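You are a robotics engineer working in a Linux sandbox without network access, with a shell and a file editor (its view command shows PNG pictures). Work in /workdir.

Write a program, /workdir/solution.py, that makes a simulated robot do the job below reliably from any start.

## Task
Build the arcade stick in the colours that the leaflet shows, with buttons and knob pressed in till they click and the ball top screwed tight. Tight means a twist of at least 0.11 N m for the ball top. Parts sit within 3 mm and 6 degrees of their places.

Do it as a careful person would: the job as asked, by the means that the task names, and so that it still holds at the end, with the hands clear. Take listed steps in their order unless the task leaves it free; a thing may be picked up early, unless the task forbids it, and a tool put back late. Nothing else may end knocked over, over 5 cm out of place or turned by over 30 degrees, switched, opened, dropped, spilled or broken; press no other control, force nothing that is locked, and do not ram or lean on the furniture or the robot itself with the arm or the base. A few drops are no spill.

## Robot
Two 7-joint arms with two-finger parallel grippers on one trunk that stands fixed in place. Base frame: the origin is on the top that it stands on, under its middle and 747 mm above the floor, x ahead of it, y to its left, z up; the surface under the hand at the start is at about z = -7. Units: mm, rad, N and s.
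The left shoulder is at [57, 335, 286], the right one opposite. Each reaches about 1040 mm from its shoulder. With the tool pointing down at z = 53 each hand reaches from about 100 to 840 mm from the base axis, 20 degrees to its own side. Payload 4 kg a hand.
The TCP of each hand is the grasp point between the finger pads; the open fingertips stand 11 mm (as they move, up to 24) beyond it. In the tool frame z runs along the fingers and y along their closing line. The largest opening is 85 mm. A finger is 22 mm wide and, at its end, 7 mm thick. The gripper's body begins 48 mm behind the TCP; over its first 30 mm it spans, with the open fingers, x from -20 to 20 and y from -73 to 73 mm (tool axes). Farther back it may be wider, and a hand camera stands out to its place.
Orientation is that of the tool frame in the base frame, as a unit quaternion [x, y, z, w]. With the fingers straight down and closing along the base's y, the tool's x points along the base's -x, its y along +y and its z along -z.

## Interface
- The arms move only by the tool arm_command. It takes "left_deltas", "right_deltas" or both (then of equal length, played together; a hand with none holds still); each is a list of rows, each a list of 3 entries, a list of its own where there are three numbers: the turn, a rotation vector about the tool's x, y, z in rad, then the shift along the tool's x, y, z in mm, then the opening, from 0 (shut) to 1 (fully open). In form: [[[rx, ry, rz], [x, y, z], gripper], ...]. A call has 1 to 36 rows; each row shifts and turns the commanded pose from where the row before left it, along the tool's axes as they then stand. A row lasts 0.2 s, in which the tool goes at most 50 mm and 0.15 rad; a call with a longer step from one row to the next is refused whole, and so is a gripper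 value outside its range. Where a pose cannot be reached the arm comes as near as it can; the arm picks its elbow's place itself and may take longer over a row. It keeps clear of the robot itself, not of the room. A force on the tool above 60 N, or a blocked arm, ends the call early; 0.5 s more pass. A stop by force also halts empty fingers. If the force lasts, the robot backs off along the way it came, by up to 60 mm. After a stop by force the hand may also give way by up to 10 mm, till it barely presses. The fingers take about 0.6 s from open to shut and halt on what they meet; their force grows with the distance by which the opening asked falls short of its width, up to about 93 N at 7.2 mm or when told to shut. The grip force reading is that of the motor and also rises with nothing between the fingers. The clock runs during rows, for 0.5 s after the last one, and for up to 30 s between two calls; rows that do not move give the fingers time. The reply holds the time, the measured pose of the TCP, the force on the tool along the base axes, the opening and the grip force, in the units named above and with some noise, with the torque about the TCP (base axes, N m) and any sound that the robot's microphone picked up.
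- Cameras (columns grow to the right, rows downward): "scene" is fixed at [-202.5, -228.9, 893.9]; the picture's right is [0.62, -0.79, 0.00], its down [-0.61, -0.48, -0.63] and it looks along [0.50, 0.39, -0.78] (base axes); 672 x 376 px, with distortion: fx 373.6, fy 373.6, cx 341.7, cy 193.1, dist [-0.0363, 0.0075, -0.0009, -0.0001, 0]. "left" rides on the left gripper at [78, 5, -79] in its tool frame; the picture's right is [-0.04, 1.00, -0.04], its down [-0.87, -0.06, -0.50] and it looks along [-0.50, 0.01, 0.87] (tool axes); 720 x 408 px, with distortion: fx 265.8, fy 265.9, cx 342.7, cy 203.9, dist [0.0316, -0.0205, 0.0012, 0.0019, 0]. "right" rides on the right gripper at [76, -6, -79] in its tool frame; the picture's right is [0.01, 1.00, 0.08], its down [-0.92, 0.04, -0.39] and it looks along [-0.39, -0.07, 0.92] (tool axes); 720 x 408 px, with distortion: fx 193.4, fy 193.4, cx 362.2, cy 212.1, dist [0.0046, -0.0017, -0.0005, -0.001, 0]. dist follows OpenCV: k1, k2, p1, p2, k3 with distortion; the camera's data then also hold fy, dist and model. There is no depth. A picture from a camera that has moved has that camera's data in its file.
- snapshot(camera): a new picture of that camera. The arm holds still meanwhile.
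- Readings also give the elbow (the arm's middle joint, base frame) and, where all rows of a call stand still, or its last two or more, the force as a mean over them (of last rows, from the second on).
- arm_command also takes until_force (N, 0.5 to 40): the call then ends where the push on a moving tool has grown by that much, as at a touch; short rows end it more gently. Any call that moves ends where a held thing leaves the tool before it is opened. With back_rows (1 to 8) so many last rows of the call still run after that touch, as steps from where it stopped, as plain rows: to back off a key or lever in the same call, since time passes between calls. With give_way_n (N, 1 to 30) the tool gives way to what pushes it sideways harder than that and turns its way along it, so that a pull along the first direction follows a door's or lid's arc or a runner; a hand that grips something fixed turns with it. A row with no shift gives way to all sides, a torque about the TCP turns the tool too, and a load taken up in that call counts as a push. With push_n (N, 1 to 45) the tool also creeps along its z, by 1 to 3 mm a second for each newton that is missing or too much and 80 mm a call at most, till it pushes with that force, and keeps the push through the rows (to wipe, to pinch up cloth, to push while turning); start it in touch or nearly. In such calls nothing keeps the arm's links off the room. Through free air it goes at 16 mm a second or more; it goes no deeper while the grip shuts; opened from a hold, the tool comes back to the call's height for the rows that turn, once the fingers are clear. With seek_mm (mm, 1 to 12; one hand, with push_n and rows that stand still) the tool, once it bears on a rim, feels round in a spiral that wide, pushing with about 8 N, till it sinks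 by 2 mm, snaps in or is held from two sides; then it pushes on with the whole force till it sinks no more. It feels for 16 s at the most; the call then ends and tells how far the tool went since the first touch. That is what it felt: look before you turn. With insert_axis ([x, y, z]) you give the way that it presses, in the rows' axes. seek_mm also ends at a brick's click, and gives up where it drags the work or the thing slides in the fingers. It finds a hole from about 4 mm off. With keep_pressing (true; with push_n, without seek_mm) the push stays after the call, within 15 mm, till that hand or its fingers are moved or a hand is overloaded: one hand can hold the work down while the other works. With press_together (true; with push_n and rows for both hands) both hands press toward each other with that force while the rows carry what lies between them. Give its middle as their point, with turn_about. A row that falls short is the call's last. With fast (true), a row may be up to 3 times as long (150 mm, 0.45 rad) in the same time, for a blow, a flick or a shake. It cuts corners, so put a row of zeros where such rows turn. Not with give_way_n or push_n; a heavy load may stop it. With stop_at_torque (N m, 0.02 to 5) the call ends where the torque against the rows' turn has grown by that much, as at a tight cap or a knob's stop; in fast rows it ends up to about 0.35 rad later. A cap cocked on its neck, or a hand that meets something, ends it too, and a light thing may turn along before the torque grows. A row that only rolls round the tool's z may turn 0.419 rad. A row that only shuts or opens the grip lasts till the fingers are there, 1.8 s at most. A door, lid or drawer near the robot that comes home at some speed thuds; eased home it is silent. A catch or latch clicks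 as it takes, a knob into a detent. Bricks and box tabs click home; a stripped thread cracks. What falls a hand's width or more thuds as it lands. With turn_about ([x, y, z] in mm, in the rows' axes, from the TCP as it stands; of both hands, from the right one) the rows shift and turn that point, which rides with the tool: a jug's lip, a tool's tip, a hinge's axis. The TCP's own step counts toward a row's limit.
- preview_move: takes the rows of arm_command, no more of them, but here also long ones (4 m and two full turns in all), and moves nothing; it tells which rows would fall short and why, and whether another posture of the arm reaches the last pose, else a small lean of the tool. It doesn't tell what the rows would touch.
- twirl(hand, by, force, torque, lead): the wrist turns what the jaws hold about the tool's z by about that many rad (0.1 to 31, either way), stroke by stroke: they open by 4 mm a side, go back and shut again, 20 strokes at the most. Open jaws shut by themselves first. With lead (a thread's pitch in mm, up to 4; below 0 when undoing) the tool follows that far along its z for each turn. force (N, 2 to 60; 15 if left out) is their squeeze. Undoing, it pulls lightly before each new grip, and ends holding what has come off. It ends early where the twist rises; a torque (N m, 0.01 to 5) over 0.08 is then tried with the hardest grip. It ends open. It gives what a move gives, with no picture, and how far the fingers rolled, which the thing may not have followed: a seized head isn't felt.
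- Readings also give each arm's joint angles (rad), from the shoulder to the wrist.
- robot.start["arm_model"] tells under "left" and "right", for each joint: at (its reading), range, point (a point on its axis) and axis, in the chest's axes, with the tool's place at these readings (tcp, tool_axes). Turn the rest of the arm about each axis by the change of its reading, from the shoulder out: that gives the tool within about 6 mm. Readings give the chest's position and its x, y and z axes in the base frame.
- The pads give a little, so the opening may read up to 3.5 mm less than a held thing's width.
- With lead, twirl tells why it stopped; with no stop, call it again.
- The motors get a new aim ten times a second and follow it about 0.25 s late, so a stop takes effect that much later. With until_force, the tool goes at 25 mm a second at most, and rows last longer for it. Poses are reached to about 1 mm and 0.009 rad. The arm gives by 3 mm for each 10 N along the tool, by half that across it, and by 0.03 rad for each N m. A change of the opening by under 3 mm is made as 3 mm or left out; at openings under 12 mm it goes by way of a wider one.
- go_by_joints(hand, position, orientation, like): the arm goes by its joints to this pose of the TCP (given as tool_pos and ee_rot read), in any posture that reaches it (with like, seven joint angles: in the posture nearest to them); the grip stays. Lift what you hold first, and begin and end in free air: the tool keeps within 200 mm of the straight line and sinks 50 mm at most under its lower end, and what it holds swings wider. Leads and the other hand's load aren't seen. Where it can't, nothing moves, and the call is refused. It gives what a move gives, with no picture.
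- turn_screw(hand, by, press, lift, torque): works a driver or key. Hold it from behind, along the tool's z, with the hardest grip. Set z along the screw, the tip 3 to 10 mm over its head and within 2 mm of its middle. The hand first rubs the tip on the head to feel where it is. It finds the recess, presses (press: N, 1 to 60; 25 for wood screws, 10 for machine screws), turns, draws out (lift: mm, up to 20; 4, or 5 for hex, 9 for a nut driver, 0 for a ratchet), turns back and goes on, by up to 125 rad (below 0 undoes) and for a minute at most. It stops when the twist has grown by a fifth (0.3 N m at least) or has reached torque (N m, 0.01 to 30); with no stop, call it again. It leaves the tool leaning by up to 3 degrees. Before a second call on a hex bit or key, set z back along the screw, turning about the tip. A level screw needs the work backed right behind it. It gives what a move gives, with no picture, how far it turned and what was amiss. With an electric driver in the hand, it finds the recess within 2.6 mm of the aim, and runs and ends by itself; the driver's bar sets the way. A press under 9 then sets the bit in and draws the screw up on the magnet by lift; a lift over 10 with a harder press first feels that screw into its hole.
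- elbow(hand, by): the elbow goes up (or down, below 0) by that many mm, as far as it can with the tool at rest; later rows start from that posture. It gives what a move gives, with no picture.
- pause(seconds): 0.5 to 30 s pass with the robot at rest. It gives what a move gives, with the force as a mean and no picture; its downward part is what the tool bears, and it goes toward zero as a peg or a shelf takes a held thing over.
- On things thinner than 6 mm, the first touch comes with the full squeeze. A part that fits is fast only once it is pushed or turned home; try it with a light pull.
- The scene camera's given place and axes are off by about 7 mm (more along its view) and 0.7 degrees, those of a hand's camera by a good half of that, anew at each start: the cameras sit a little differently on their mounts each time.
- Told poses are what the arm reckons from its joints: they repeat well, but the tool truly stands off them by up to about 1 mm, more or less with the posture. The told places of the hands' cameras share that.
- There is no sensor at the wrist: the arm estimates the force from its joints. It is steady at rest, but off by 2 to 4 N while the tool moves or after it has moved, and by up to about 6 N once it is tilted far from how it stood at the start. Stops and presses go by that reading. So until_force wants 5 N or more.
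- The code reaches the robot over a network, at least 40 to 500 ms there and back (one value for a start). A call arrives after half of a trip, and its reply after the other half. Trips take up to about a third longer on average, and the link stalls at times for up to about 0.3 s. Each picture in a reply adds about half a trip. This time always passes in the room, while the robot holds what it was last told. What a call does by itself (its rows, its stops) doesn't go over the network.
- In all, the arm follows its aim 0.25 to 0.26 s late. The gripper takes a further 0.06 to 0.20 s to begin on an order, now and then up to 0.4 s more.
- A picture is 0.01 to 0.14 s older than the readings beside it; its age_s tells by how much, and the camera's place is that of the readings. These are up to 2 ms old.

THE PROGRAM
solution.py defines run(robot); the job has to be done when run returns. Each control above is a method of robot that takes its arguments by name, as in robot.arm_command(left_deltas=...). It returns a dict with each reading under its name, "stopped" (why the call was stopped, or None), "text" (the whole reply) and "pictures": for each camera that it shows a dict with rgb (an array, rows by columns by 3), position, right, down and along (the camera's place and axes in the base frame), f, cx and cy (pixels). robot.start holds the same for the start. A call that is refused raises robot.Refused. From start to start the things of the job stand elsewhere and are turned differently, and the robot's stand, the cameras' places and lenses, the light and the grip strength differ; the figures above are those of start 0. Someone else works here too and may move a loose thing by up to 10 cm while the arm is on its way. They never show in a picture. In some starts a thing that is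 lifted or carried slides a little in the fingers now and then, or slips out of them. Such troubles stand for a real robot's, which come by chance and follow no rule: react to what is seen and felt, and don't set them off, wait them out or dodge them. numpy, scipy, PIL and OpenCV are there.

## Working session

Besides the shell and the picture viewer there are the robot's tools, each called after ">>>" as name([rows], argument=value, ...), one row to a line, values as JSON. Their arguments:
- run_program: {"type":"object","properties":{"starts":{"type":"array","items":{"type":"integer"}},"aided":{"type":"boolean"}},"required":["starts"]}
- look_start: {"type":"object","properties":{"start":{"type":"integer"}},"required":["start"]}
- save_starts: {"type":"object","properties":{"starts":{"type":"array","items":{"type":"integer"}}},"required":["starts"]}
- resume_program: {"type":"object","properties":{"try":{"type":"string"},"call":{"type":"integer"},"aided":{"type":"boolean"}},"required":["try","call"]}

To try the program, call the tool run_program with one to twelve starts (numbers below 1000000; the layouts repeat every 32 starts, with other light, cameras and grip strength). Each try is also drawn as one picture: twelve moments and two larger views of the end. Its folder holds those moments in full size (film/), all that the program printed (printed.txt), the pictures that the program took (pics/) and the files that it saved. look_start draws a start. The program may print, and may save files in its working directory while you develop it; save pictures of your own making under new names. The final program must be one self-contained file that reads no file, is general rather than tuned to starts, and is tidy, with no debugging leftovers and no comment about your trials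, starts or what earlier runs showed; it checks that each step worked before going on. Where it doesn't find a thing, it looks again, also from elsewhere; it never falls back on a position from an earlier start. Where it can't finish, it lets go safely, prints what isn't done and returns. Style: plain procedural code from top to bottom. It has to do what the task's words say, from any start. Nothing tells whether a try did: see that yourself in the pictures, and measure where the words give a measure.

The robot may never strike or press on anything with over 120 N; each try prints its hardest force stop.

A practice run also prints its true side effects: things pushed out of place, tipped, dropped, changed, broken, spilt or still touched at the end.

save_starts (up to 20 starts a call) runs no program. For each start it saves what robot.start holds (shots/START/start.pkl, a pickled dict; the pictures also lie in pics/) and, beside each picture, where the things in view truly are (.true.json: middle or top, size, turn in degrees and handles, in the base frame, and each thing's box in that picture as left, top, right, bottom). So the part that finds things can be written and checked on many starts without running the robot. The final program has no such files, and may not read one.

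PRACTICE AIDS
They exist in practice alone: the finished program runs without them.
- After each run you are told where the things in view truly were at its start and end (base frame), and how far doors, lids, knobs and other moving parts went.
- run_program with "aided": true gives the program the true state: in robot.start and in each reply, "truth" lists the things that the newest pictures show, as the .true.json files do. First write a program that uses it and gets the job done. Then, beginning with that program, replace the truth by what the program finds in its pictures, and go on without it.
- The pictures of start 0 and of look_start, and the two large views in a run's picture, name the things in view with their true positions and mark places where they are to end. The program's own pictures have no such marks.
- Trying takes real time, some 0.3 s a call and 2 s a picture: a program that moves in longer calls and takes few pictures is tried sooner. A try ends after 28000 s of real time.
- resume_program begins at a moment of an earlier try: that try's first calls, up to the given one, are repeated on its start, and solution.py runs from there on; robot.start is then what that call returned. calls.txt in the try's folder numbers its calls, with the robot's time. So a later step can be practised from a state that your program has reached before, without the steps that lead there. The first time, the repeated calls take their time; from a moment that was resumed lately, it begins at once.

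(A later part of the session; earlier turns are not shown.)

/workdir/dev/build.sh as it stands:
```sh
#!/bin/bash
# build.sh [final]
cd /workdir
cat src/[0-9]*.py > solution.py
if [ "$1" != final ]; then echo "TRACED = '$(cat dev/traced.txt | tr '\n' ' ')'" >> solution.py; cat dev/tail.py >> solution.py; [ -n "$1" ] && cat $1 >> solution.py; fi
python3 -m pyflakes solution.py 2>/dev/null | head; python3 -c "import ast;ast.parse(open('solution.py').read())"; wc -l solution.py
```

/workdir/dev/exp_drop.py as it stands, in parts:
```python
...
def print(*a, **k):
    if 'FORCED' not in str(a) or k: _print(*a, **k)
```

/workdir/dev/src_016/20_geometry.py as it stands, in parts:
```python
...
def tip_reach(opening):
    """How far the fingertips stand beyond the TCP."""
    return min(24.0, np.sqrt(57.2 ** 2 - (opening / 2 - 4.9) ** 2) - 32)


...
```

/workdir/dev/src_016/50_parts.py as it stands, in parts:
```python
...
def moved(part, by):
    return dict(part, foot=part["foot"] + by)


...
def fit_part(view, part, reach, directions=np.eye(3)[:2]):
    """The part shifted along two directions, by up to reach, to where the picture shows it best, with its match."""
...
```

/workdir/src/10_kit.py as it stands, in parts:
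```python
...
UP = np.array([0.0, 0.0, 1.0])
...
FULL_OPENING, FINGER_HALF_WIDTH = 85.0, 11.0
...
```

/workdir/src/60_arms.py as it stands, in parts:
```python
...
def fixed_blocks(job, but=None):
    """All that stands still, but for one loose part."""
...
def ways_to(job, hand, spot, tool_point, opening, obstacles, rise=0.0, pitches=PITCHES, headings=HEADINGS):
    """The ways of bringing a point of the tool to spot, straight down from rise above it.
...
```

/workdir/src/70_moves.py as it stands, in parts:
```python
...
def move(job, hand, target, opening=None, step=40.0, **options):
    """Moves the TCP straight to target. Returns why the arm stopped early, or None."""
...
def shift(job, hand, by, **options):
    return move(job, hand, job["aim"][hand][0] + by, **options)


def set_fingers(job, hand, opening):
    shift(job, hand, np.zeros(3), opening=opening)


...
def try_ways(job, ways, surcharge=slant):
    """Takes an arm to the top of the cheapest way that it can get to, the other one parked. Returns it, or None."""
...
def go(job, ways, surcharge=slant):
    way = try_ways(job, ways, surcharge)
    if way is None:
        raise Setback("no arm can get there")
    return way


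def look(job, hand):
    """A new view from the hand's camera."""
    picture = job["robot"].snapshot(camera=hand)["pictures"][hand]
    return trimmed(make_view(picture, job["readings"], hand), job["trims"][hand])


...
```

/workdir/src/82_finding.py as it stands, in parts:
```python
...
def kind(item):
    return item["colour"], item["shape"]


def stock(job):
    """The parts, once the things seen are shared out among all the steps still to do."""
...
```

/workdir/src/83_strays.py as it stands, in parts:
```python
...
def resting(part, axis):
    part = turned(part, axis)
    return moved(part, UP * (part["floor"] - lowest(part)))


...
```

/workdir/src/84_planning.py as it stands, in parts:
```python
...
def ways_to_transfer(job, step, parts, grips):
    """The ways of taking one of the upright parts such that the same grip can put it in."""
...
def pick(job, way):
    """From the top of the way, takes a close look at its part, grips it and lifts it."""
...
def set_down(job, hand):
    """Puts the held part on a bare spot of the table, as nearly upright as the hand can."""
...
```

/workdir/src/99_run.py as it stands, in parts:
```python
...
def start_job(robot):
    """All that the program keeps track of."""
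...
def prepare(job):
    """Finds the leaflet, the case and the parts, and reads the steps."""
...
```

View /workdir/runs/021_start45/film.png

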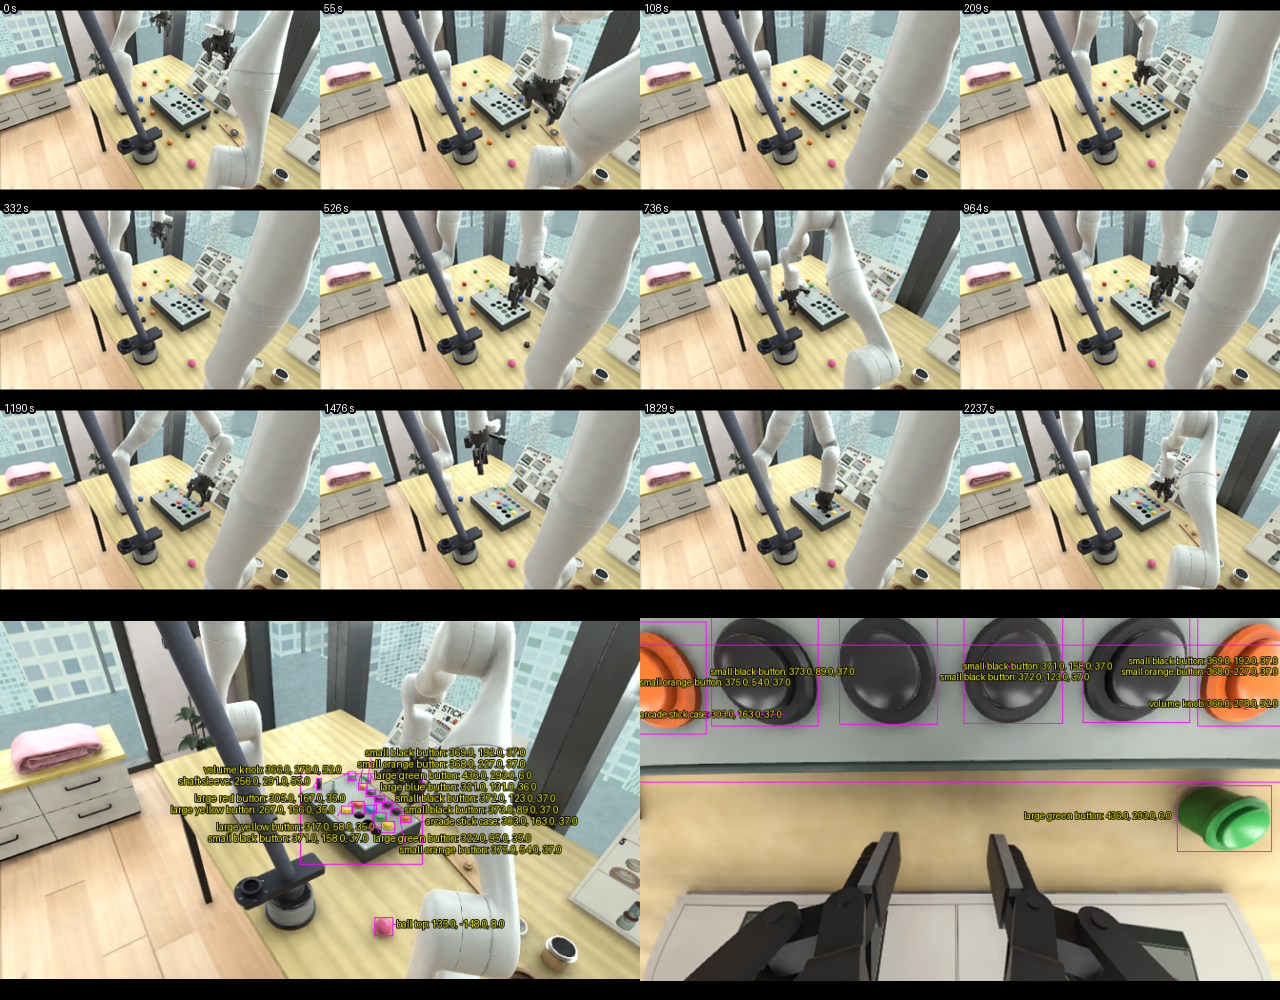

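```bash
cd /workdir && cat > dev/exp_flat.py <<'E'
def _run(robot):
    job = start_job(robot); prepare(job)
    def note(*a): print(*a, file=_LOG)
    step = [s for s in job['steps'] if s['place'] == 'washer'][0]
    parts = [p for p in stock(job) if kind(p) == kind(step)]
    way = go(job, ways_to_transfer(job, step, parts, ((0., 0.),))); pick(job, way); h = way['hand']
    set_down(job, h)
    def z(): return job['readings'][h + '_tool_pos'][2]
    part = dict(job['last seen'], floor=job['table']); part = resting(part, UP)
    for sq, dz in ((2.0, 0), (1.2, 0), (3.0, 0), (2.0, 1.0), (4.0, 0), (2.0, -1.5), (1.2, 1.0), (3.0, 1.0), (2.5, 0)):
        move(job, h, np.r_[part['foot'][:2], job['table'] + 110], opening=50)
        part = fit_part(look(job, h), part, 10); xy = part['foot'][:2]; W = 2 * part['radius']
        move(job, h, np.r_[xy, job['table'] + 30], opening=W + 7)
        shift(job, h, -UP * 12, step=0.8, until_force=6); zt = z()
        if dz: shift(job, h, UP * dz)
        z1 = z(); set_fingers(job, h, W - sq); w0 = job['readings'][h + '_width']; z2 = z()
        shift(job, h, UP * 60, step=25); ok = job['readings'][h + '_width'] > W - sq + 0.5
        seen = fit_part(look(job, h), moved(part, UP * 60), 5)
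        note('RESULT sq', sq, 'dz', dz, 'match %.2f' % part['match'], 'W %.1f' % W, 'w', w0, job['readings'][h + '_width'], 'ff', job['readings'][h + '_finger_force'], 'z', zt, z1, z2, 'inhand %.2f' % seen['match'])
        move(job, h, np.r_[xy, zt + 4], step=12)
        set_fingers(job, h, 50)
    shift(job, h, UP * 80)
E
dev/build.sh dev/exp_flat.py
```

```text
1789 solution.py
```

>>> run_program(starts=[45,46,42], aided=true)

```text
start 45: the program ran to its end; ended at 351 s after 167 calls; force stops 0; side effects: none; picture: runs/022_start45/film.png
truly, at the start (base frame, mm): arcade stick case middle [303.0, 163.0, 37.0], turned -88.0 degrees; shaft sleeve middle [118.0, 60.0, 6.0], turned -133.0 degrees; dust washer middle [414.0, -128.0, 12.0], turned 79.0 degrees; large red button middle [262.0, 485.0, 6.0], turned -110.0 degrees; large blue button middle [164.0, 351.0, 6.0], turned -122.0 degrees; large green button middle [401.0, 368.0, 6.0], turned -106.0 degrees; large yellow button middle [314.0, 358.0, 6.0], turned -18.0 degrees; large yellow button middle [419.0, 442.0, 6.0], turned -98.0 degrees; large green button middle [413.0, 591.0, 6.0], turned -106.0 degrees; large blue button middle [464.0, 158.0, 6.0], turned 24.0 degrees; large red button middle [116.0, 461.0, 6.0], turned -122.0 degrees; small orange button middle [123.0, -7.0, 4.0], turned -147.0 degrees; small black button middle [94.0, 186.0, 4.0], turned -15.0 degrees; small black button middle [223.0, -18.0, 4.0], turned 82.0 degrees; small black button middle [465.0, 35.0, 4.0], turned -3.0 degrees; small black button middle [324.0, -18.0, 4.0], turned 0.0 degrees
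truly, at the end (base frame, mm): arcade stick case middle [303.0, 163.0, 37.0], turned -88.0 degrees; dust washer middle [482.0, -180.0, -7.0], turned 135.0 degrees; large red button middle [262.0, 485.0, 6.0], turned -110.0 degrees; large blue button middle [164.0, 351.0, 6.0], turned -122.0 degrees; large green button middle [401.0, 368.0, 6.0], turned -106.0 degrees; large yellow button middle [314.0, 358.0, 6.0], turned -18.0 degrees; large yellow button middle [419.0, 442.0, 6.0], turned -98.0 degrees; large green button middle [413.0, 591.0, 6.0], turned -106.0 degrees; large blue button middle [464.0, 158.0, 6.0], turned 24.0 degrees; small orange button middle [123.0, -7.0, 4.0], turned -147.0 degrees; small black button middle [94.0, 186.0, 4.0], turned -15.0 degrees; small black button middle [223.0, -18.0, 4.0], turned 82.0 degrees; small black button middle [465.0, 35.0, 4.0], turned -3.0 degrees; small black button middle [324.0, -18.0, 4.0], turned 0.0 degrees; small orange button middle [159.0, 209.0, 4.0], turned -23.0 degrees; volume knob middle [471.0, 219.0, 1.0], turned 87.0 degrees

start 46: the program ran to its end; ended at 325 s after 160 calls; force stops 0; side effects: none; picture: runs/022_start46/film.png
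truly, at the start (base frame, mm): arcade stick case middle [227.0, -21.0, 43.0], turned 170.0 degrees; shaft sleeve middle [462.0, -343.0, 12.0], turned 1.0 degrees; dust washer middle [323.0, -250.0, 19.0], turned 91.0 degrees; large red button middle [420.0, 302.0, 12.0], turned 99.0 degrees; large yellow button middle [381.0, 413.0, 12.0], turned 98.0 degrees; large green button middle [287.0, 286.0, 12.0], turned 65.0 degrees; large blue button middle [85.0, 237.0, 12.0], turned -50.0 degrees; large blue button middle [214.0, 279.0, 12.0], turned 109.0 degrees; large green button middle [307.0, 158.0, 12.0], turned 141.0 degrees; large yellow button middle [408.0, 202.0, 12.0], turned -102.0 degrees; large red button middle [407.0, 144.0, 12.0], turned 173.0 degrees; small orange button middle [104.0, -197.0, 10.0], turned 10.0 degrees; small black button middle [392.0, -317.0, 10.0], turned 107.0 degrees; small black button middle [425.0, 88.0, 10.0], turned 47.0 degrees; small black button middle [433.0, -86.0, 10.0], turned -144.0 degrees; small orange button middle [234.0, -286.0, 10.0], turned -59.0 degrees
truly, at the end (base frame, mm): arcade stick case middle [227.0, -21.0, 43.0], turned 170.0 degrees; shaft sleeve middle [462.0, -343.0, 12.0], turned 1.0 degrees; dust washer middle [195.0, -209.0, -1.0], turned 54.0 degrees; large yellow button middle [381.0, 413.0, 12.0], turned 98.0 degrees; large green button middle [287.0, 286.0, 12.0], turned 65.0 degrees; large blue button middle [85.0, 237.0, 12.0], turned -50.0 degrees; large blue button middle [214.0, 279.0, 12.0], turned 109.0 degrees; large green button middle [307.0, 158.0, 12.0], turned 141.0 degrees; large yellow button middle [408.0, 202.0, 12.0], turned -102.0 degrees; small orange button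 middle [104.0, -197.0, 10.0], turned 10.0 degrees; small black button middle [392.0, -317.0, 10.0], turned 107.0 degrees; small black button middle [125.0, -255.0, 10.0], turned -61.0 degrees; small black button middle [425.0, 88.0, 10.0], turned 47.0 degrees; small orange button middle [234.0, -286.0, 10.0], turned -59.0 degrees; ball top middle [25.0, -235.0, 14.0], turned 20.0 degrees; peg board middle [323.0, -252.0, 10.0], turned -89.0 degrees

start 42: the program ran to its end; ended at 299 s after 162 calls; force stops 1, the hardest at 60 N; side effects: none; picture: runs/022_start42/film.png
truly, at the start (base frame, mm): arcade stick case middle [278.0, -94.0, 37.0], turned 19.0 degrees; shaft sleeve middle [255.0, -259.0, 6.0], turned -124.0 degrees; dust washer middle [412.0, -312.0, 13.0], turned 97.0 degrees; large yellow button middle [204.0, 109.0, 6.0], turned -17.0 degrees; large blue button middle [296.0, 380.0, 6.0], turned 10.0 degrees; large green button middle [341.0, 275.0, 6.0], turned -142.0 degrees; large red button middle [333.0, 86.0, 6.0], turned -168.0 degrees; large red button middle [424.0, 288.0, 6.0], turned -138.0 degrees; large green button middle [360.0, 150.0, 6.0], turned -138.0 degrees; large blue button middle [118.0, 198.0, 6.0], turned -9.0 degrees; large yellow button middle [255.0, 274.0, 6.0], turned 126.0 degrees; small orange button middle [77.0, -180.0, 4.0], turned 131.0 degrees; small black button middle [496.0, -249.0, 4.0], turned -21.0 degrees; small black button middle [216.0, -328.0, 4.0], turned -142.0 degrees; small black button middle [488.0, -127.0, 4.0], turned -135.0 degrees; small black button middle [491.0, -195.0, 4.0], turned -4.0 degrees
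truly, at the end (base frame, mm): arcade stick case middle [278.0, -94.0, 37.0], turned 19.0 degrees; shaft sleeve middle [255.0, -259.0, 6.0], turned -124.0 degrees; dust washer middle [484.0, 319.0, -7.0], turned -160.0 degrees; large yellow button middle [204.0, 109.0, 6.0], turned -17.0 degrees; large blue button middle [296.0, 380.0, 6.0], turned 10.0 degrees; large green button middle [341.0, 275.0, 6.0], turned -142.0 degrees; large red button middle [333.0, 86.0, 6.0], turned -168.0 degrees; large red button middle [424.0, 288.0, 6.0], turned -138.0 degrees; large green button middle [360.0, 150.0, 6.0], turned -138.0 degrees; large blue button middle [118.0, 198.0, 6.0], turned -9.0 degrees; large yellow button middle [255.0, 274.0, 6.0], turned 126.0 degrees; small orange button middle [77.0, -180.0, 4.0], turned 131.0 degrees; small black button middle [496.0, -249.0, 4.0], turned -21.0 degrees; small black button middle [216.0, -328.0, 4.0], turned -142.0 degrees; small black button middle [488.0, -127.0, 4.0], turned -135.0 degrees; small black button middle [491.0, -195.0, 4.0], turned -4.0 degrees
```

```bash
cd /workdir && grep -h "RESULT\|real\|limit" runs/022_start*/log.txt | cut -c1-200
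```

```text
RESULT sq 2.0 dz 0 match 0.99 W 37.7 w 36.4 36.4 ff 0.0 z 14.8 14.8 16.3 inhand 0.12
RESULT sq 1.2 dz 0 match 0.99 W 37.7 w 36.4 36.4 ff 0.0 z 15.0 15.0 16.7 inhand 0.14
RESULT sq 3.0 dz 0 match 0.99 W 37.7 w 34.9 34.6 ff 0.1 z 15.2 15.2 16.7 inhand 0.02
#109 arm_c l  [480.8, 320.6, 17.8] F [1.1, -0.5, 4.7] w 35.3 T 0.1 t 234.0  stopped in row 1 (left hand): the force on the tool passed its limit at 60 N (the readings are from after the stop)
RESULT sq 2.0 dz 1.0 match 0.99 W 37.7 w 35.3 35.3 ff 0.0 z 14.8 15.7 17.8 inhand 0.04
RESULT sq 4.0 dz 0 match 0.99 W 37.7 w 32.0 32.0 ff 0.1 z 15.1 15.1 17.9 inhand 0.02
RESULT sq 2.0 dz -1.5 match 0.99 W 37.7 w 35.6 34.9 ff 0.0 z 14.9 14.9 16.4 inhand 0.00
RESULT sq 1.2 dz 1.0 match 0.99 W 37.7 w 36.7 36.7 ff 0.1 z 14.9 15.8 15.9 inhand 0.02
RESULT sq 3.0 dz 1.0 match 0.99 W 37.7 w 33.8 33.1 ff 0.0 z 14.9 15.9 17.4 inhand 0.05
RESULT sq 2.5 dz 0 match 0.99 W 37.7 w 35.3 35.3 ff 0.0 z 14.9 14.9 16.5 inhand 0.00
real 247.36640620231628 cpu 25.431768015 MB 479
RESULT sq 2.0 dz 0 match 0.99 W 37.5 w 35.6 35.1 ff 0.1 z 13.4 13.4 15.8 inhand 0.00
RESULT sq 1.2 dz 0 match 0.98 W 37.5 w 36.4 36.4 ff 0.1 z 13.3 13.3 14.4 inhand 0.00
RESULT sq 3.0 dz 0 match 0.99 W 37.5 w 34.4 34.4 ff 0.1 z 13.5 13.5 16.1 inhand 0.01
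RESULT sq 2.0 dz 1.0 match 0.98 W 37.5 w 36.0 36.0 ff 2.0 z 13.6 14.4 14.4 inhand 0.98
RESULT sq 4.0 dz 0 match 0.98 W 37.5 w 34.4 34.0 ff 0.0 z 13.4 13.4 16.4 inhand 0.01
RESULT sq 2.0 dz -1.5 match 0.98 W 37.5 w 36.4 36.0 ff 0.2 z 13.5 13.4 15.0 inhand 0.00
RESULT sq 1.2 dz 1.0 match 0.98 W 37.5 w 36.0 36.0 ff 0.0 z 13.4 14.2 14.5 inhand 0.00
RESULT sq 3.0 dz 1.0 match 0.99 W 37.5 w 34.0 34.0 ff 0.0 z 13.4 14.4 16.4 inhand 0.00
RESULT sq 2.5 dz 0 match 0.98 W 37.5 w 35.1 35.1 ff 0.0 z 13.4 13.4 15.7 inhand 0.00
real 267.3140137195587 cpu 20.004777028 MB 426
RESULT sq 2.0 dz 0 match 0.97 W 37.5 w 35.6 35.6 ff 0.1 z 20.0 20.0 22.7 inhand 0.04
RESULT sq 1.2 dz 0 match 0.97 W 37.5 w 36.7 36.5 ff 0.0 z 19.9 19.9 22.1 inhand 0.03
RESULT sq 3.0 dz 0 match 0.97 W 37.5 w 35.6 34.8 ff 0.0 z 19.9 19.9 22.3 inhand 0.03
RESULT sq 2.0 dz 1.0 match 0.97 W 37.5 w 35.1 35.1 ff 0.0 z 20.0 20.0 22.6 inhand 0.02
RESULT sq 4.0 dz 0 match 0.97 W 37.5 w 34.0 33.5 ff 0.0 z 20.0 20.0 23.1 inhand 0.07
RESULT sq 2.0 dz -1.5 match 0.97 W 37.5 w 35.1 34.8 ff 0.0 z 20.2 20.1 22.9 inhand 0.07
RESULT sq 1.2 dz 1.0 match 0.96 W 37.5 w 36.7 36.7 ff 0.1 z 20.2 21.6 22.3 inhand 0.05
RESULT sq 3.0 dz 1.0 match 0.97 W 37.5 w 34.8 34.8 ff 0.2 z 20.8 22.2 23.2 inhand 0.03
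RESULT sq 2.5 dz 0 match 0.97 W 37.5 w 34.8 34.8 ff 0.1 z 20.9 20.9 23.3 inhand 0.05
real 252.64576530456543 cpu 21.529812517 MB 504
```

```bash
cd /workdir && for s in 42 45 46; do grep -A16 "> pick" runs/022_start$s/log.txt | cut -c1-150 | grep -v go_by; done; python3 - <<'E'
import cv2,glob,numpy as np
fs=sorted(glob.glob('runs/022_start45/pics/*right.png'),key=lambda f:int(f.split('/')[-1].split('_')[0]))
print(len(fs),fs[-12:])
ims=[cv2.resize(cv2.imread(f)[170:340,250:490],None,fx=3,fy=3,interpolation=cv2.INTER_CUBIC) for f in fs[-12:-10]]
cv2.imwrite('dev/a.png',np.hstack(ims))
E
```

```text
> pick {hand=left cost=0.22 pitch=0.14 heading=5.30 part=<black washer [ 412.63 -312.63  11.76] 0.83> width=37.68 shallow=0.00 sighted=True}
  #66 snap left
  #67 arm_c l  [411.2, -311.1, 62.0] F [0.4, 0.3, 0.4] w 50.0 T 0.01 t 169.3  
  #68 arm_c l {until_force=8} [411.0, -311.7, 32.0] F [0.2, 0.6, 0.6] w 50.0 T -0.02 t 171.1  
  #69 arm_c l  [410.8, -311.7, 33.2] F [0.4, 0.7, 0.6] w 37.4 T 0.04 t 172.8  
  #70 arm_c l  [411.2, -311.8, 133.6] F [1.3, -0.4, -0.6] w 37.4 T -0.25 t 174.4  
> set_down left
  #73 arm_c l {until_force=8} [479.1, 319.0, 21.0] F [1.3, 0.0, 0.8] w 37.4 T -0.03 t 186.9  
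  #74 arm_c l {until_force=5} [479.4, 319.1, 16.0] F [0.8, 0.1, 2.2] w 37.4 T 0.03 t 188.8  stopped in row 7 (left hand): TOUCH
  #75 arm_c l  [479.6, 319.1, 16.0] F [1.0, 0.1, 1.7] w 45.4 T 0.02 t 190.3  
  #76 arm_c l  [479.3, 318.8, 116.4] F [-0.1, 0.8, -0.4] w 45.4 T -0.14 t 192.1  
#77 arm_c l  [479.6, 320.1, 101.7] F [0.2, 0.6, 1.0] w 50.4 T 0.09 t 193.4  
#78 snap left
#79 arm_c l  [480.0, 319.9, 21.9] F [1.5, -0.4, 0.8] w 45.4 T 0.15 t 194.8  
#80 arm_c l {until_force=6} [480.3, 319.8, 14.8] F [1.0, 0.4, 1.9] w 45.4 T 0.16 t 198.3  stopped in row 14 (left hand): TOUCH
> pick {hand=right cost=1.35 pitch=0.00 heading=0.56 part=<black washer [ 414.1 -128.72  11.28] 0.91> width=37.52 shallow=0.00 sighted=True}
  #72 snap right
  #73 arm_c r  [413.8, -127.6, 61.3] F [0.3, 0.1, 1.4] w 50.0 T 0.04 t 193.7  
  #74 arm_c r {until_force=8} [414.3, -129.2, 32.1] F [1.4, 0.0, 0.1] w 50.0 T 0.16 t 195.7  
  #75 arm_c r  [414.3, -129.3, 32.4] F [1.6, -0.2, 0.3] w 36.4 T 0.16 t 197.8  
  #76 arm_c r  [414.3, -129.4, 132.6] F [1.1, -0.6, 0.1] w 36.4 T -0.03 t 199.6  
> set_down right
  #78 arm_c r {until_force=8} [480.2, -180.3, 20.8] F [1.4, -1.0, 1.5] w 36.4 T 0.26 t 210.0  
  #79 arm_c r {until_force=5} [480.2, -180.4, 14.6] F [0.3, -0.1, 1.1] w 36.4 T 0.22 t 212.7  stopped in row 7 (right hand): TOUCH
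  #80 arm_c r  [480.2, -180.5, 14.6] F [0.5, -0.2, 0.5] w 43.5 T 0.2 t 213.9  
  #81 arm_c r  [479.9, -180.3, 115.3] F [1.5, -0.3, 0.2] w 43.5 T -0.03 t 216.0  
#82 arm_c r  [480.3, -180.1, 101.5] F [0.9, -0.5, 0.8] w 50.8 T 0.2 t 217.6  
#83 snap right
#84 arm_c r  [480.1, -180.7, 21.9] F [0.6, -0.1, 0.1] w 44.8 T 0.14 t 219.6  
#85 arm_c r {until_force=6} [480.1, -180.5, 13.4] F [0.3, -0.4, 2.2] w 44.8 T 0.2 t 223.5  stopped in row 15 (right hand): TOUCH
#86 arm_c r  [481.3, -180.3, 15.8] F [1.1, -1.2, 6.2] w 35.6 T 0.06 t 225.2  
> pick {hand=left cost=0.35 pitch=0.00 heading=6.37 part=<black washer [ 323.03 -248.87  17.97] 0.90> width=37.54 shallow=0.00 sighted=True}
  #65 snap left
  #66 arm_c l  [323.4, -249.8, 68.1] F [1.2, 0.2, 0.6] w 50.0 T -0.06 t 174.7  
  #67 arm_c l {until_force=8} [323.4, -248.8, 38.6] F [1.0, 0.6, 1.3] w 50.0 T 0.17 t 176.7  
  #68 arm_c l  [323.3, -248.8, 39.1] F [1.1, 0.3, 1.5] w 37.5 T 0.16 t 178.0  
  #69 arm_c l  [323.5, -248.6, 139.4] F [-0.2, -0.3, -1.2] w 37.5 T -0.1 t 179.8  
> set_down left
  #71 arm_c l {until_force=8} [199.7, -199.8, 27.1] F [0.3, -0.5, 1.5] w 37.5 T -0.02 t 187.8  
  #72 arm_c l {until_force=5} [199.8, -200.3, 21.2] F [0.5, 0.3, 1.8] w 37.5 T 0.09 t 190.3  stopped in row 7 (left hand): TOUCH
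  #73 arm_c l  [199.8, -200.3, 21.1] F [0.6, 0.3, 1.3] w 45.6 T 0.08 t 192.1  
  #74 arm_c l  [200.1, -199.9, 121.4] F [-0.4, -0.5, 0.0] w 45.6 T -0.07 t 194.1  
#75 arm_c l  [200.2, -200.3, 107.8] F [0.6, 0.5, 0.8] w 50.5 T 0.12 t 195.6  
#76 snap left
#77 arm_c l  [200.0, -200.3, 28.8] F [0.5, 1.1, 0.8] w 44.3 T -0.04 t 197.4  
#78 arm_c l {until_force=6} [200.4, -200.6, 20.0] F [0.1, 1.1, 1.7] w 44.3 T 0.16 t 201.7  stopped in row 16 (left hand): TOUCH
#79 arm_c l  [200.8, -201.2, 22.7] F [1.3, 2.1, 6.2] w 35.6 T -0.1 t 202.9  
31 ['runs/022_start45/pics/137_right.png', 'runs/022_start45/pics/144_right.png', 'runs/022_start45/pics/148_right.png', 'runs/022_start45/pics/154_right.png', 'runs/022_start45/pics/158_right.png', 'runs/022_start45/pics/165_right.png', 'runs/022_start45/pics/169_right.png', 'runs/022_start45/pics/176_right.png', 'runs/022_start45/pics/180_right.png', 'runs/022_start45/pics/186_right.png', 'runs/022_start45/pics/191_right.png', 'runs/022_start45/pics/196_right.png']
```

View /workdir/dev/a.png

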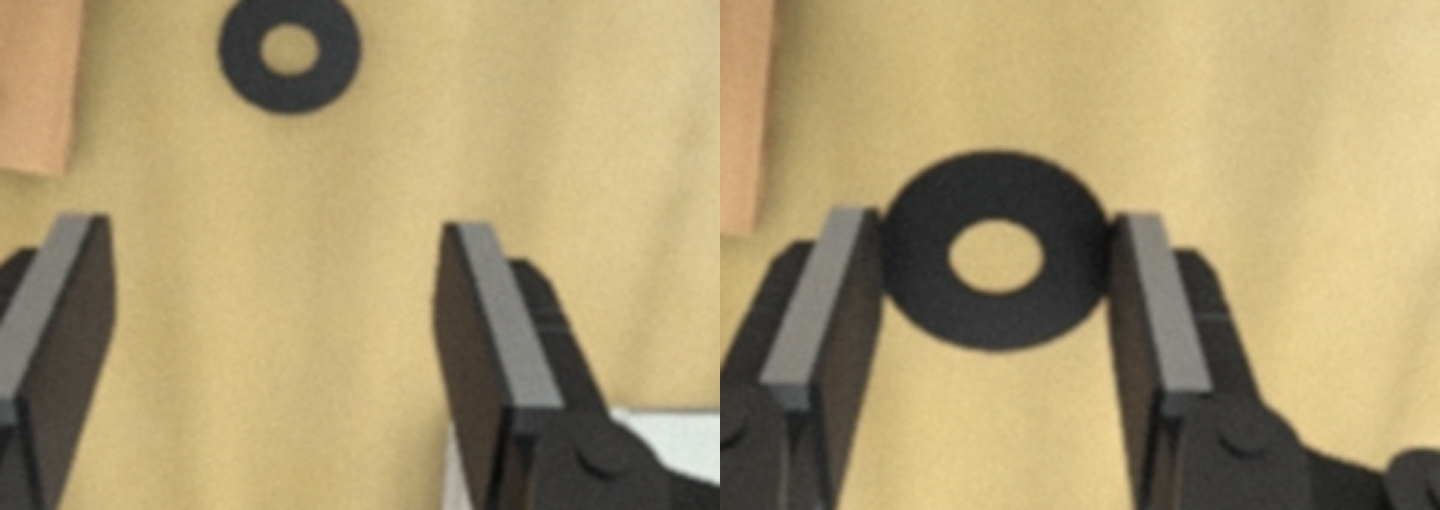

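```bash
cd /workdir && cat > dev/exp_flat.py <<'E'
def _run(robot):
    job = start_job(robot); prepare(job)
    def note(*a): print(*a, file=_LOG)
    step = [s for s in job['steps'] if s['place'] == 'washer'][0]
    parts = [p for p in stock(job) if kind(p) == kind(step)]
    way = go(job, ways_to_transfer(job, step, parts, ((0., 0.),))); pick(job, way); h = way['hand']; note('RESULT rack w', job['readings'][h + '_width'], job['readings'][h + '_finger_force'])
    set_down(job, h)
    def z(): return job['readings'][h + '_tool_pos'][2]
    part = dict(job['last seen'], floor=job['table']); part = resting(part, UP); job['last seen'] = None
    for pitch, pre, sq, dz in ((0, 1.5, 1.6, 0), (0, 1.5, 1.6, 0.7), (0, 1.0, 2.1, 0.7), (0, 1, 30, 0.5), (16, 1.5, 2, 0.5), (16, 1.5, 6.5, 0.5), (32, 1.5, 2, 0), (32, 1.5, 2, 0.5), (32, 1.5, 6.5, 0.5), (56, 1.5, 2, 0), (56, 1.5, 2, 0.5), (56, 1.5, 3.5, 0), (56, 1.5, 6.5, 0)):
        W = 2 * part['radius']
        def corner(p): return np.stack(np.broadcast_arrays(-FINGER_HALF_WIDTH * np.sign(p), 0.0, tip_reach(W)), axis=-1)
        way = try_ways(job, ways_to(job, h, part['foot'] + UP * 3, corner, W + 8, fixed_blocks(job), 60, pitches=np.radians([pitch])))
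        if not way: note('RESULT noway', pitch); continue
        part = fit_part(look(job, h), part, 12); tgt = part['foot'] + way['offset']
        move(job, h, tgt + UP * 7, opening=W + 7)
        shift(job, h, -UP * 12, step=0.8, until_force=6); zt = z()
        shift(job, h, UP * 0.7, opening=W + pre)
        shift(job, h, -UP * 5, step=0.5, until_force=5); z0 = z()
        if dz: shift(job, h, UP * dz)
        z1 = z(); set_fingers(job, h, W - sq); w0 = job['readings'][h + '_width']; z2 = z()
        shift(job, h, UP * 60, step=25)
        seen = fit_part(look(job, h), moved(part, UP * 60), 5)
        note('RESULT pitch', pitch, 'pre', pre, 'sq', sq, 'dz', dz, 'match %.2f' % part['match'], 'W %.1f' % W, 'w', w0, job['readings'][h + '_width'], 'ff', job['readings'][h + '_finger_force'], 'z', zt, z0, z1, z2, 'inhand %.2f' % seen['match'])
        shift(job, h, -UP * 56, step=12)
        set_fingers(job, h, 50); shift(job, h, UP * 60, step=25)
E
dev/build.sh dev/exp_flat.py
```

```text
1793 solution.py
```

>>> run_program(starts=[45,46,42], aided=true)

```text
start 45: the program ran to its end; ended at 487 s after 245 calls; force stops 0; side effects: none; picture: runs/023_start45/film.png
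truly, at the start (base frame, mm): arcade stick case middle [303.0, 163.0, 37.0], turned -88.0 degrees; shaft sleeve middle [118.0, 60.0, 6.0], turned -133.0 degrees; dust washer middle [414.0, -128.0, 12.0], turned 79.0 degrees; large red button middle [262.0, 485.0, 6.0], turned -110.0 degrees; large blue button middle [164.0, 351.0, 6.0], turned -122.0 degrees; large green button middle [401.0, 368.0, 6.0], turned -106.0 degrees; large yellow button middle [314.0, 358.0, 6.0], turned -18.0 degrees; large yellow button middle [419.0, 442.0, 6.0], turned -98.0 degrees; large green button middle [413.0, 591.0, 6.0], turned -106.0 degrees; large blue button middle [464.0, 158.0, 6.0], turned 24.0 degrees; large red button middle [116.0, 461.0, 6.0], turned -122.0 degrees; small orange button middle [123.0, -7.0, 4.0], turned -147.0 degrees; small black button middle [94.0, 186.0, 4.0], turned -15.0 degrees; small black button middle [223.0, -18.0, 4.0], turned 82.0 degrees; small black button middle [465.0, 35.0, 4.0], turned -3.0 degrees; small black button middle [324.0, -18.0, 4.0], turned 0.0 degrees
truly, at the end (base frame, mm): arcade stick case middle [303.0, 163.0, 37.0], turned -88.0 degrees; dust washer middle [487.0, -184.0, -7.0], turned 120.0 degrees; large red button middle [262.0, 485.0, 6.0], turned -110.0 degrees; large blue button middle [164.0, 351.0, 6.0], turned -122.0 degrees; large green button middle [401.0, 368.0, 6.0], turned -106.0 degrees; large yellow button middle [314.0, 358.0, 6.0], turned -18.0 degrees; large yellow button middle [419.0, 442.0, 6.0], turned -98.0 degrees; large green button middle [413.0, 591.0, 6.0], turned -106.0 degrees; large blue button middle [464.0, 158.0, 6.0], turned 24.0 degrees; small orange button middle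 [123.0, -7.0, 4.0], turned -147.0 degrees; small black button middle [94.0, 186.0, 4.0], turned -15.0 degrees; small black button middle [223.0, -18.0, 4.0], turned 82.0 degrees; small black button middle [465.0, 35.0, 4.0], turned -3.0 degrees; small black button middle [324.0, -18.0, 4.0], turned 0.0 degrees; small orange button middle [159.0, 209.0, 4.0], turned -23.0 degrees; volume knob middle [471.0, 219.0, 1.0], turned 87.0 degrees

start 46: the program ran to its end; ended at 464 s after 240 calls; force stops 1, the hardest at 60 N; side effects: none; picture: runs/023_start46/film.png
truly, at the start (base frame, mm): arcade stick case middle [227.0, -21.0, 43.0], turned 170.0 degrees; shaft sleeve middle [462.0, -343.0, 12.0], turned 1.0 degrees; dust washer middle [323.0, -250.0, 19.0], turned 91.0 degrees; large red button middle [420.0, 302.0, 12.0], turned 99.0 degrees; large yellow button middle [381.0, 413.0, 12.0], turned 98.0 degrees; large green button middle [287.0, 286.0, 12.0], turned 65.0 degrees; large blue button middle [85.0, 237.0, 12.0], turned -50.0 degrees; large blue button middle [214.0, 279.0, 12.0], turned 109.0 degrees; large green button middle [307.0, 158.0, 12.0], turned 141.0 degrees; large yellow button middle [408.0, 202.0, 12.0], turned -102.0 degrees; large red button middle [407.0, 144.0, 12.0], turned 173.0 degrees; small orange button middle [104.0, -197.0, 10.0], turned 10.0 degrees; small black button middle [392.0, -317.0, 10.0], turned 107.0 degrees; small black button middle [425.0, 88.0, 10.0], turned 47.0 degrees; small black button middle [433.0, -86.0, 10.0], turned -144.0 degrees; small orange button middle [234.0, -286.0, 10.0], turned -59.0 degrees
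truly, at the end (base frame, mm): arcade stick case middle [227.0, -21.0, 43.0], turned 170.0 degrees; shaft sleeve middle [462.0, -343.0, 12.0], turned 1.0 degrees; dust washer middle [461.0, 326.0, -1.0], turned 151.0 degrees; large red button middle [420.0, 302.0, 12.0], turned 99.0 degrees; large yellow button middle [381.0, 413.0, 12.0], turned 98.0 degrees; large green button middle [287.0, 286.0, 12.0], turned 65.0 degrees; large blue button middle [85.0, 237.0, 12.0], turned -50.0 degrees; large blue button middle [214.0, 279.0, 12.0], turned 109.0 degrees; large green button middle [307.0, 158.0, 12.0], turned 141.0 degrees; large yellow button middle [408.0, 202.0, 12.0], turned -102.0 degrees; large red button middle [407.0, 144.0, 12.0], turned 173.0 degrees; small orange button middle [104.0, -197.0, 10.0], turned 10.0 degrees; small black button middle [392.0, -317.0, 10.0], turned 107.0 degrees; small black button middle [125.0, -255.0, 10.0], turned -61.0 degrees; small black button middle [425.0, 88.0, 10.0], turned 47.0 degrees; small black button middle [433.0, -86.0, 10.0], turned -144.0 degrees

start 42: the program ran to its end; ended at 466 s after 254 calls; force stops 0; side effects: none; picture: runs/023_start42/film.png
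truly, at the start (base frame, mm): arcade stick case middle [278.0, -94.0, 37.0], turned 19.0 degrees; shaft sleeve middle [255.0, -259.0, 6.0], turned -124.0 degrees; dust washer middle [412.0, -312.0, 13.0], turned 97.0 degrees; large yellow button middle [204.0, 109.0, 6.0], turned -17.0 degrees; large blue button middle [296.0, 380.0, 6.0], turned 10.0 degrees; large green button middle [341.0, 275.0, 6.0], turned -142.0 degrees; large red button middle [333.0, 86.0, 6.0], turned -168.0 degrees; large red button middle [424.0, 288.0, 6.0], turned -138.0 degrees; large green button middle [360.0, 150.0, 6.0], turned -138.0 degrees; large blue button middle [118.0, 198.0, 6.0], turned -9.0 degrees; large yellow button middle [255.0, 274.0, 6.0], turned 126.0 degrees; small orange button middle [77.0, -180.0, 4.0], turned 131.0 degrees; small black button middle [496.0, -249.0, 4.0], turned -21.0 degrees; small black button middle [216.0, -328.0, 4.0], turned -142.0 degrees; small black button middle [488.0, -127.0, 4.0], turned -135.0 degrees; small black button middle [491.0, -195.0, 4.0], turned -4.0 degrees
truly, at the end (base frame, mm): arcade stick case middle [232.0, -109.0, 37.0], turned 19.0 degrees; shaft sleeve middle [255.0, -259.0, 6.0], turned -124.0 degrees; dust washer middle [455.0, 239.0, 11.0], turned 60.0 degrees; large yellow button middle [204.0, 109.0, 6.0], turned -17.0 degrees; large blue button middle [296.0, 380.0, 6.0], turned 10.0 degrees; large green button middle [341.0, 275.0, 6.0], turned -142.0 degrees; large red button middle [333.0, 86.0, 6.0], turned -168.0 degrees; large red button middle [419.0, 289.0, 6.0], turned -137.0 degrees; large green button middle [360.0, 150.0, 6.0], turned -138.0 degrees; large blue button middle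 [118.0, 198.0, 6.0], turned -9.0 degrees; large yellow button middle [255.0, 274.0, 6.0], turned 126.0 degrees; small orange button middle [77.0, -180.0, 4.0], turned 131.0 degrees; small black button middle [496.0, -249.0, 4.0], turned -21.0 degrees; small black button middle [216.0, -328.0, 4.0], turned -142.0 degrees; small black button middle [488.0, -127.0, 4.0], turned -135.0 degrees; small black button middle [491.0, -195.0, 4.0], turned -4.0 degrees
```

```bash
cd /workdir && grep -h "RESULT\|real\|limit" runs/023_start*/log.txt | cut -c1-200
```

```text
RESULT rack w 37.4 48.8
RESULT pitch 0 pre 1.5 sq 1.6 dz 0 match 0.99 W 37.7 w 36.4 36.4 ff 0.0 z 13.7 14.4 14.4 15.9 inhand 0.00
RESULT pitch 0 pre 1.5 sq 1.6 dz 0.7 match 0.99 W 37.7 w 36.4 36.4 ff 0.0 z 13.6 14.3 15.5 16.1 inhand 0.00
RESULT pitch 0 pre 1.0 sq 2.1 dz 0.7 match 0.99 W 37.7 w 36.0 36.0 ff 0.1 z 13.6 14.3 14.3 14.6 inhand 0.01
RESULT pitch 0 pre 1 sq 30 dz 0.5 match 0.00 W 37.7 w 6.5 6.8 ff 0.1 z 13.6 14.3 14.4 16.1 inhand 0.42
RESULT pitch 16 pre 1.5 sq 2 dz 0.5 match 0.00 W 37.7 w 34.6 34.6 ff 0.0 z 15.7 16.6 16.6 17.1 inhand 0.00
RESULT pitch 16 pre 1.5 sq 6.5 dz 0.5 match 0.00 W 37.7 w 31.0 31.0 ff 0.1 z 16.0 16.4 16.4 17.3 inhand 0.00
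RESULT pitch 32 pre 1.5 sq 2 dz 0 match 0.00 W 37.7 w 35.6 36.0 ff 0.0 z 16.4 16.8 16.8 17.1 inhand 0.00
RESULT pitch 32 pre 1.5 sq 2 dz 0.5 match 0.00 W 37.7 w 36.0 35.6 ff 0.0 z 16.4 17.1 17.1 17.4 inhand 0.00
RESULT pitch 32 pre 1.5 sq 6.5 dz 0.5 match 0.00 W 37.7 w 31.0 31.0 ff 0.1 z 16.6 17.0 17.0 17.8 inhand 0.00
RESULT pitch 56 pre 1.5 sq 2 dz 0 match 0.00 W 37.7 w 36.7 36.7 ff 0.1 z 13.5 14.1 14.1 14.3 inhand 0.03
RESULT pitch 56 pre 1.5 sq 2 dz 0.5 match 0.00 W 37.7 w 36.4 36.4 ff 0.0 z 13.5 14.0 14.0 14.2 inhand 0.05
RESULT pitch 56 pre 1.5 sq 3.5 dz 0 match 0.00 W 37.7 w 34.6 34.6 ff 0.0 z 20.9 21.5 21.5 21.6 inhand 0.00
RESULT pitch 56 pre 1.5 sq 6.5 dz 0 match 0.00 W 37.7 w 31.7 31.7 ff 0.1 z 13.6 14.0 14.0 14.4 inhand 0.01
real 337.72169256210327 cpu 31.278712313 MB 479
RESULT rack w 36.4 22.1
RESULT pitch 0 pre 1.5 sq 1.6 dz 0 match 0.99 W 37.5 w 36.0 35.6 ff 0.0 z 13.4 14.1 14.1 14.5 inhand 0.00
RESULT pitch 0 pre 1.5 sq 1.6 dz 0.7 match 0.98 W 37.5 w 35.6 35.6 ff 0.1 z 13.3 14.1 15.2 15.5 inhand 0.00
RESULT pitch 0 pre 1.0 sq 2.1 dz 0.7 match 0.98 W 37.5 w 35.6 35.6 ff 0.1 z 13.3 14.1 15.2 15.3 inhand 0.00
RESULT pitch 0 pre 1 sq 30 dz 0.5 match 0.98 W 37.5 w 8.4 8.4 ff 0.1 z 13.3 14.1 14.1 17.6 inhand 0.15
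RESULT pitch 16 pre 1.5 sq 2 dz 0.5 match 0.99 W 37.5 w 31.6 35.6 ff 0.2 z 15.5 16.4 16.4 18.8 inhand 0.05
RESULT pitch 16 pre 1.5 sq 6.5 dz 0.5 match 0.98 W 37.5 w 36.0 36.0 ff 21.9 z 15.8 16.2 16.2 16.7 inhand 0.95
RESULT pitch 32 pre 1.5 sq 2 dz 0 match 0.98 W 37.5 w 36.0 36.0 ff 9.3 z 15.7 16.5 16.5 16.8 inhand 0.98
RESULT pitch 32 pre 1.5 sq 2 dz 0.5 match 0.98 W 37.5 w 36.0 36.0 ff 4.6 z 15.7 16.2 16.2 16.8 inhand 0.97
RESULT pitch 32 pre 1.5 sq 6.5 dz 0.5 match 0.98 W 37.5 w 36.0 36.0 ff 20.9 z 15.8 16.3 16.3 16.8 inhand 0.96
RESULT pitch 56 pre 1.5 sq 2 dz 0 match 0.98 W 37.5 w 36.0 36.0 ff 0.5 z 13.1 13.6 13.6 13.8 inhand 0.99
RESULT pitch 56 pre 1.5 sq 2 dz 0.5 match 0.98 W 37.5 w 36.0 36.0 ff 0.7 z 12.8 13.3 13.3 13.6 inhand 0.99
RESULT pitch 56 pre 1.5 sq 3.5 dz 0 match 0.98 W 37.5 w 36.0 36.0 ff 17.1 z 12.9 13.4 13.4 13.7 inhand 0.98
RESULT pitch 56 pre 1.5 sq 6.5 dz 0 match 0.98 W 37.5 w 36.0 36.0 ff 21.4 z 13.1 13.5 13.5 13.6 inhand 0.98
real 366.5672688484192 cpu 22.368650113 MB 426
RESULT rack w 37.5 32.8
RESULT pitch 0 pre 1.5 sq 1.6 dz 0 match 0.98 W 37.5 w 35.9 35.9 ff 0.0 z 19.9 21.0 21.0 22.8 inhand 0.00
RESULT pitch 0 pre 1.5 sq 1.6 dz 0.7 match 0.98 W 37.5 w 35.9 35.9 ff 0.0 z 19.9 20.9 21.8 22.5 inhand 0.03
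#105 arm_c l  [480.6, 320.3, 23.0] F [-0.7, -1.6, 4.3] w 35.1 T 0.15 t 244.7  stopped in row 1 (left hand): the force on the tool passed its limit at 60 N (the readings are from after the stop)
RESULT pitch 0 pre 1.0 sq 2.1 dz 0.7 match 0.98 W 37.5 w 35.1 35.1 ff 0.0 z 19.9 22.5 22.6 23.1 inhand 0.03
RESULT pitch 0 pre 1 sq 30 dz 0.5 match 0.97 W 37.5 w 7.3 7.3 ff 0.0 z 20.0 20.7 20.7 22.4 inhand 0.17
RESULT pitch 16 pre 1.5 sq 2 dz 0.5 match 0.66 W 37.5 w 36.5 36.5 ff 0.9 z 21.9 23.1 23.1 23.3 inhand 0.97
RESULT pitch 16 pre 1.5 sq 6.5 dz 0.5 match 0.98 W 37.5 w 37.5 37.5 ff 24.5 z 22.1 22.8 22.8 23.2 inhand 0.97
RESULT pitch 32 pre 1.5 sq 2 dz 0 match 0.98 W 37.5 w 36.5 36.5 ff 1.1 z 22.3 23.1 23.1 23.4 inhand 0.98
RESULT pitch 32 pre 1.5 sq 2 dz 0.5 match 0.98 W 37.5 w 36.5 36.5 ff 6.0 z 22.4 23.0 23.0 23.4 inhand 0.98
RESULT pitch 32 pre 1.5 sq 6.5 dz 0.5 match 0.98 W 37.5 w 36.5 36.5 ff 24.6 z 22.4 23.0 23.0 23.4 inhand 0.97
RESULT pitch 56 pre 1.5 sq 2 dz 0 match 0.98 W 37.5 w 36.5 36.5 ff 1.3 z 19.9 20.3 20.3 20.7 inhand 0.98
RESULT pitch 56 pre 1.5 sq 2 dz 0.5 match 0.97 W 37.5 w 36.5 36.5 ff 3.9 z 19.9 20.3 20.3 20.5 inhand 0.98
RESULT pitch 56 pre 1.5 sq 3.5 dz 0 match 0.97 W 37.5 w 36.5 36.5 ff 20.1 z 20.0 20.4 20.4 20.4 inhand 0.98
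RESULT pitch 56 pre 1.5 sq 6.5 dz 0 match 0.98 W 37.5 w 36.5 36.5 ff 24.4 z 19.9 20.2 20.2 20.6 inhand 0.97
real 357.96240305900574 cpu 22.603375172 MB 503
```

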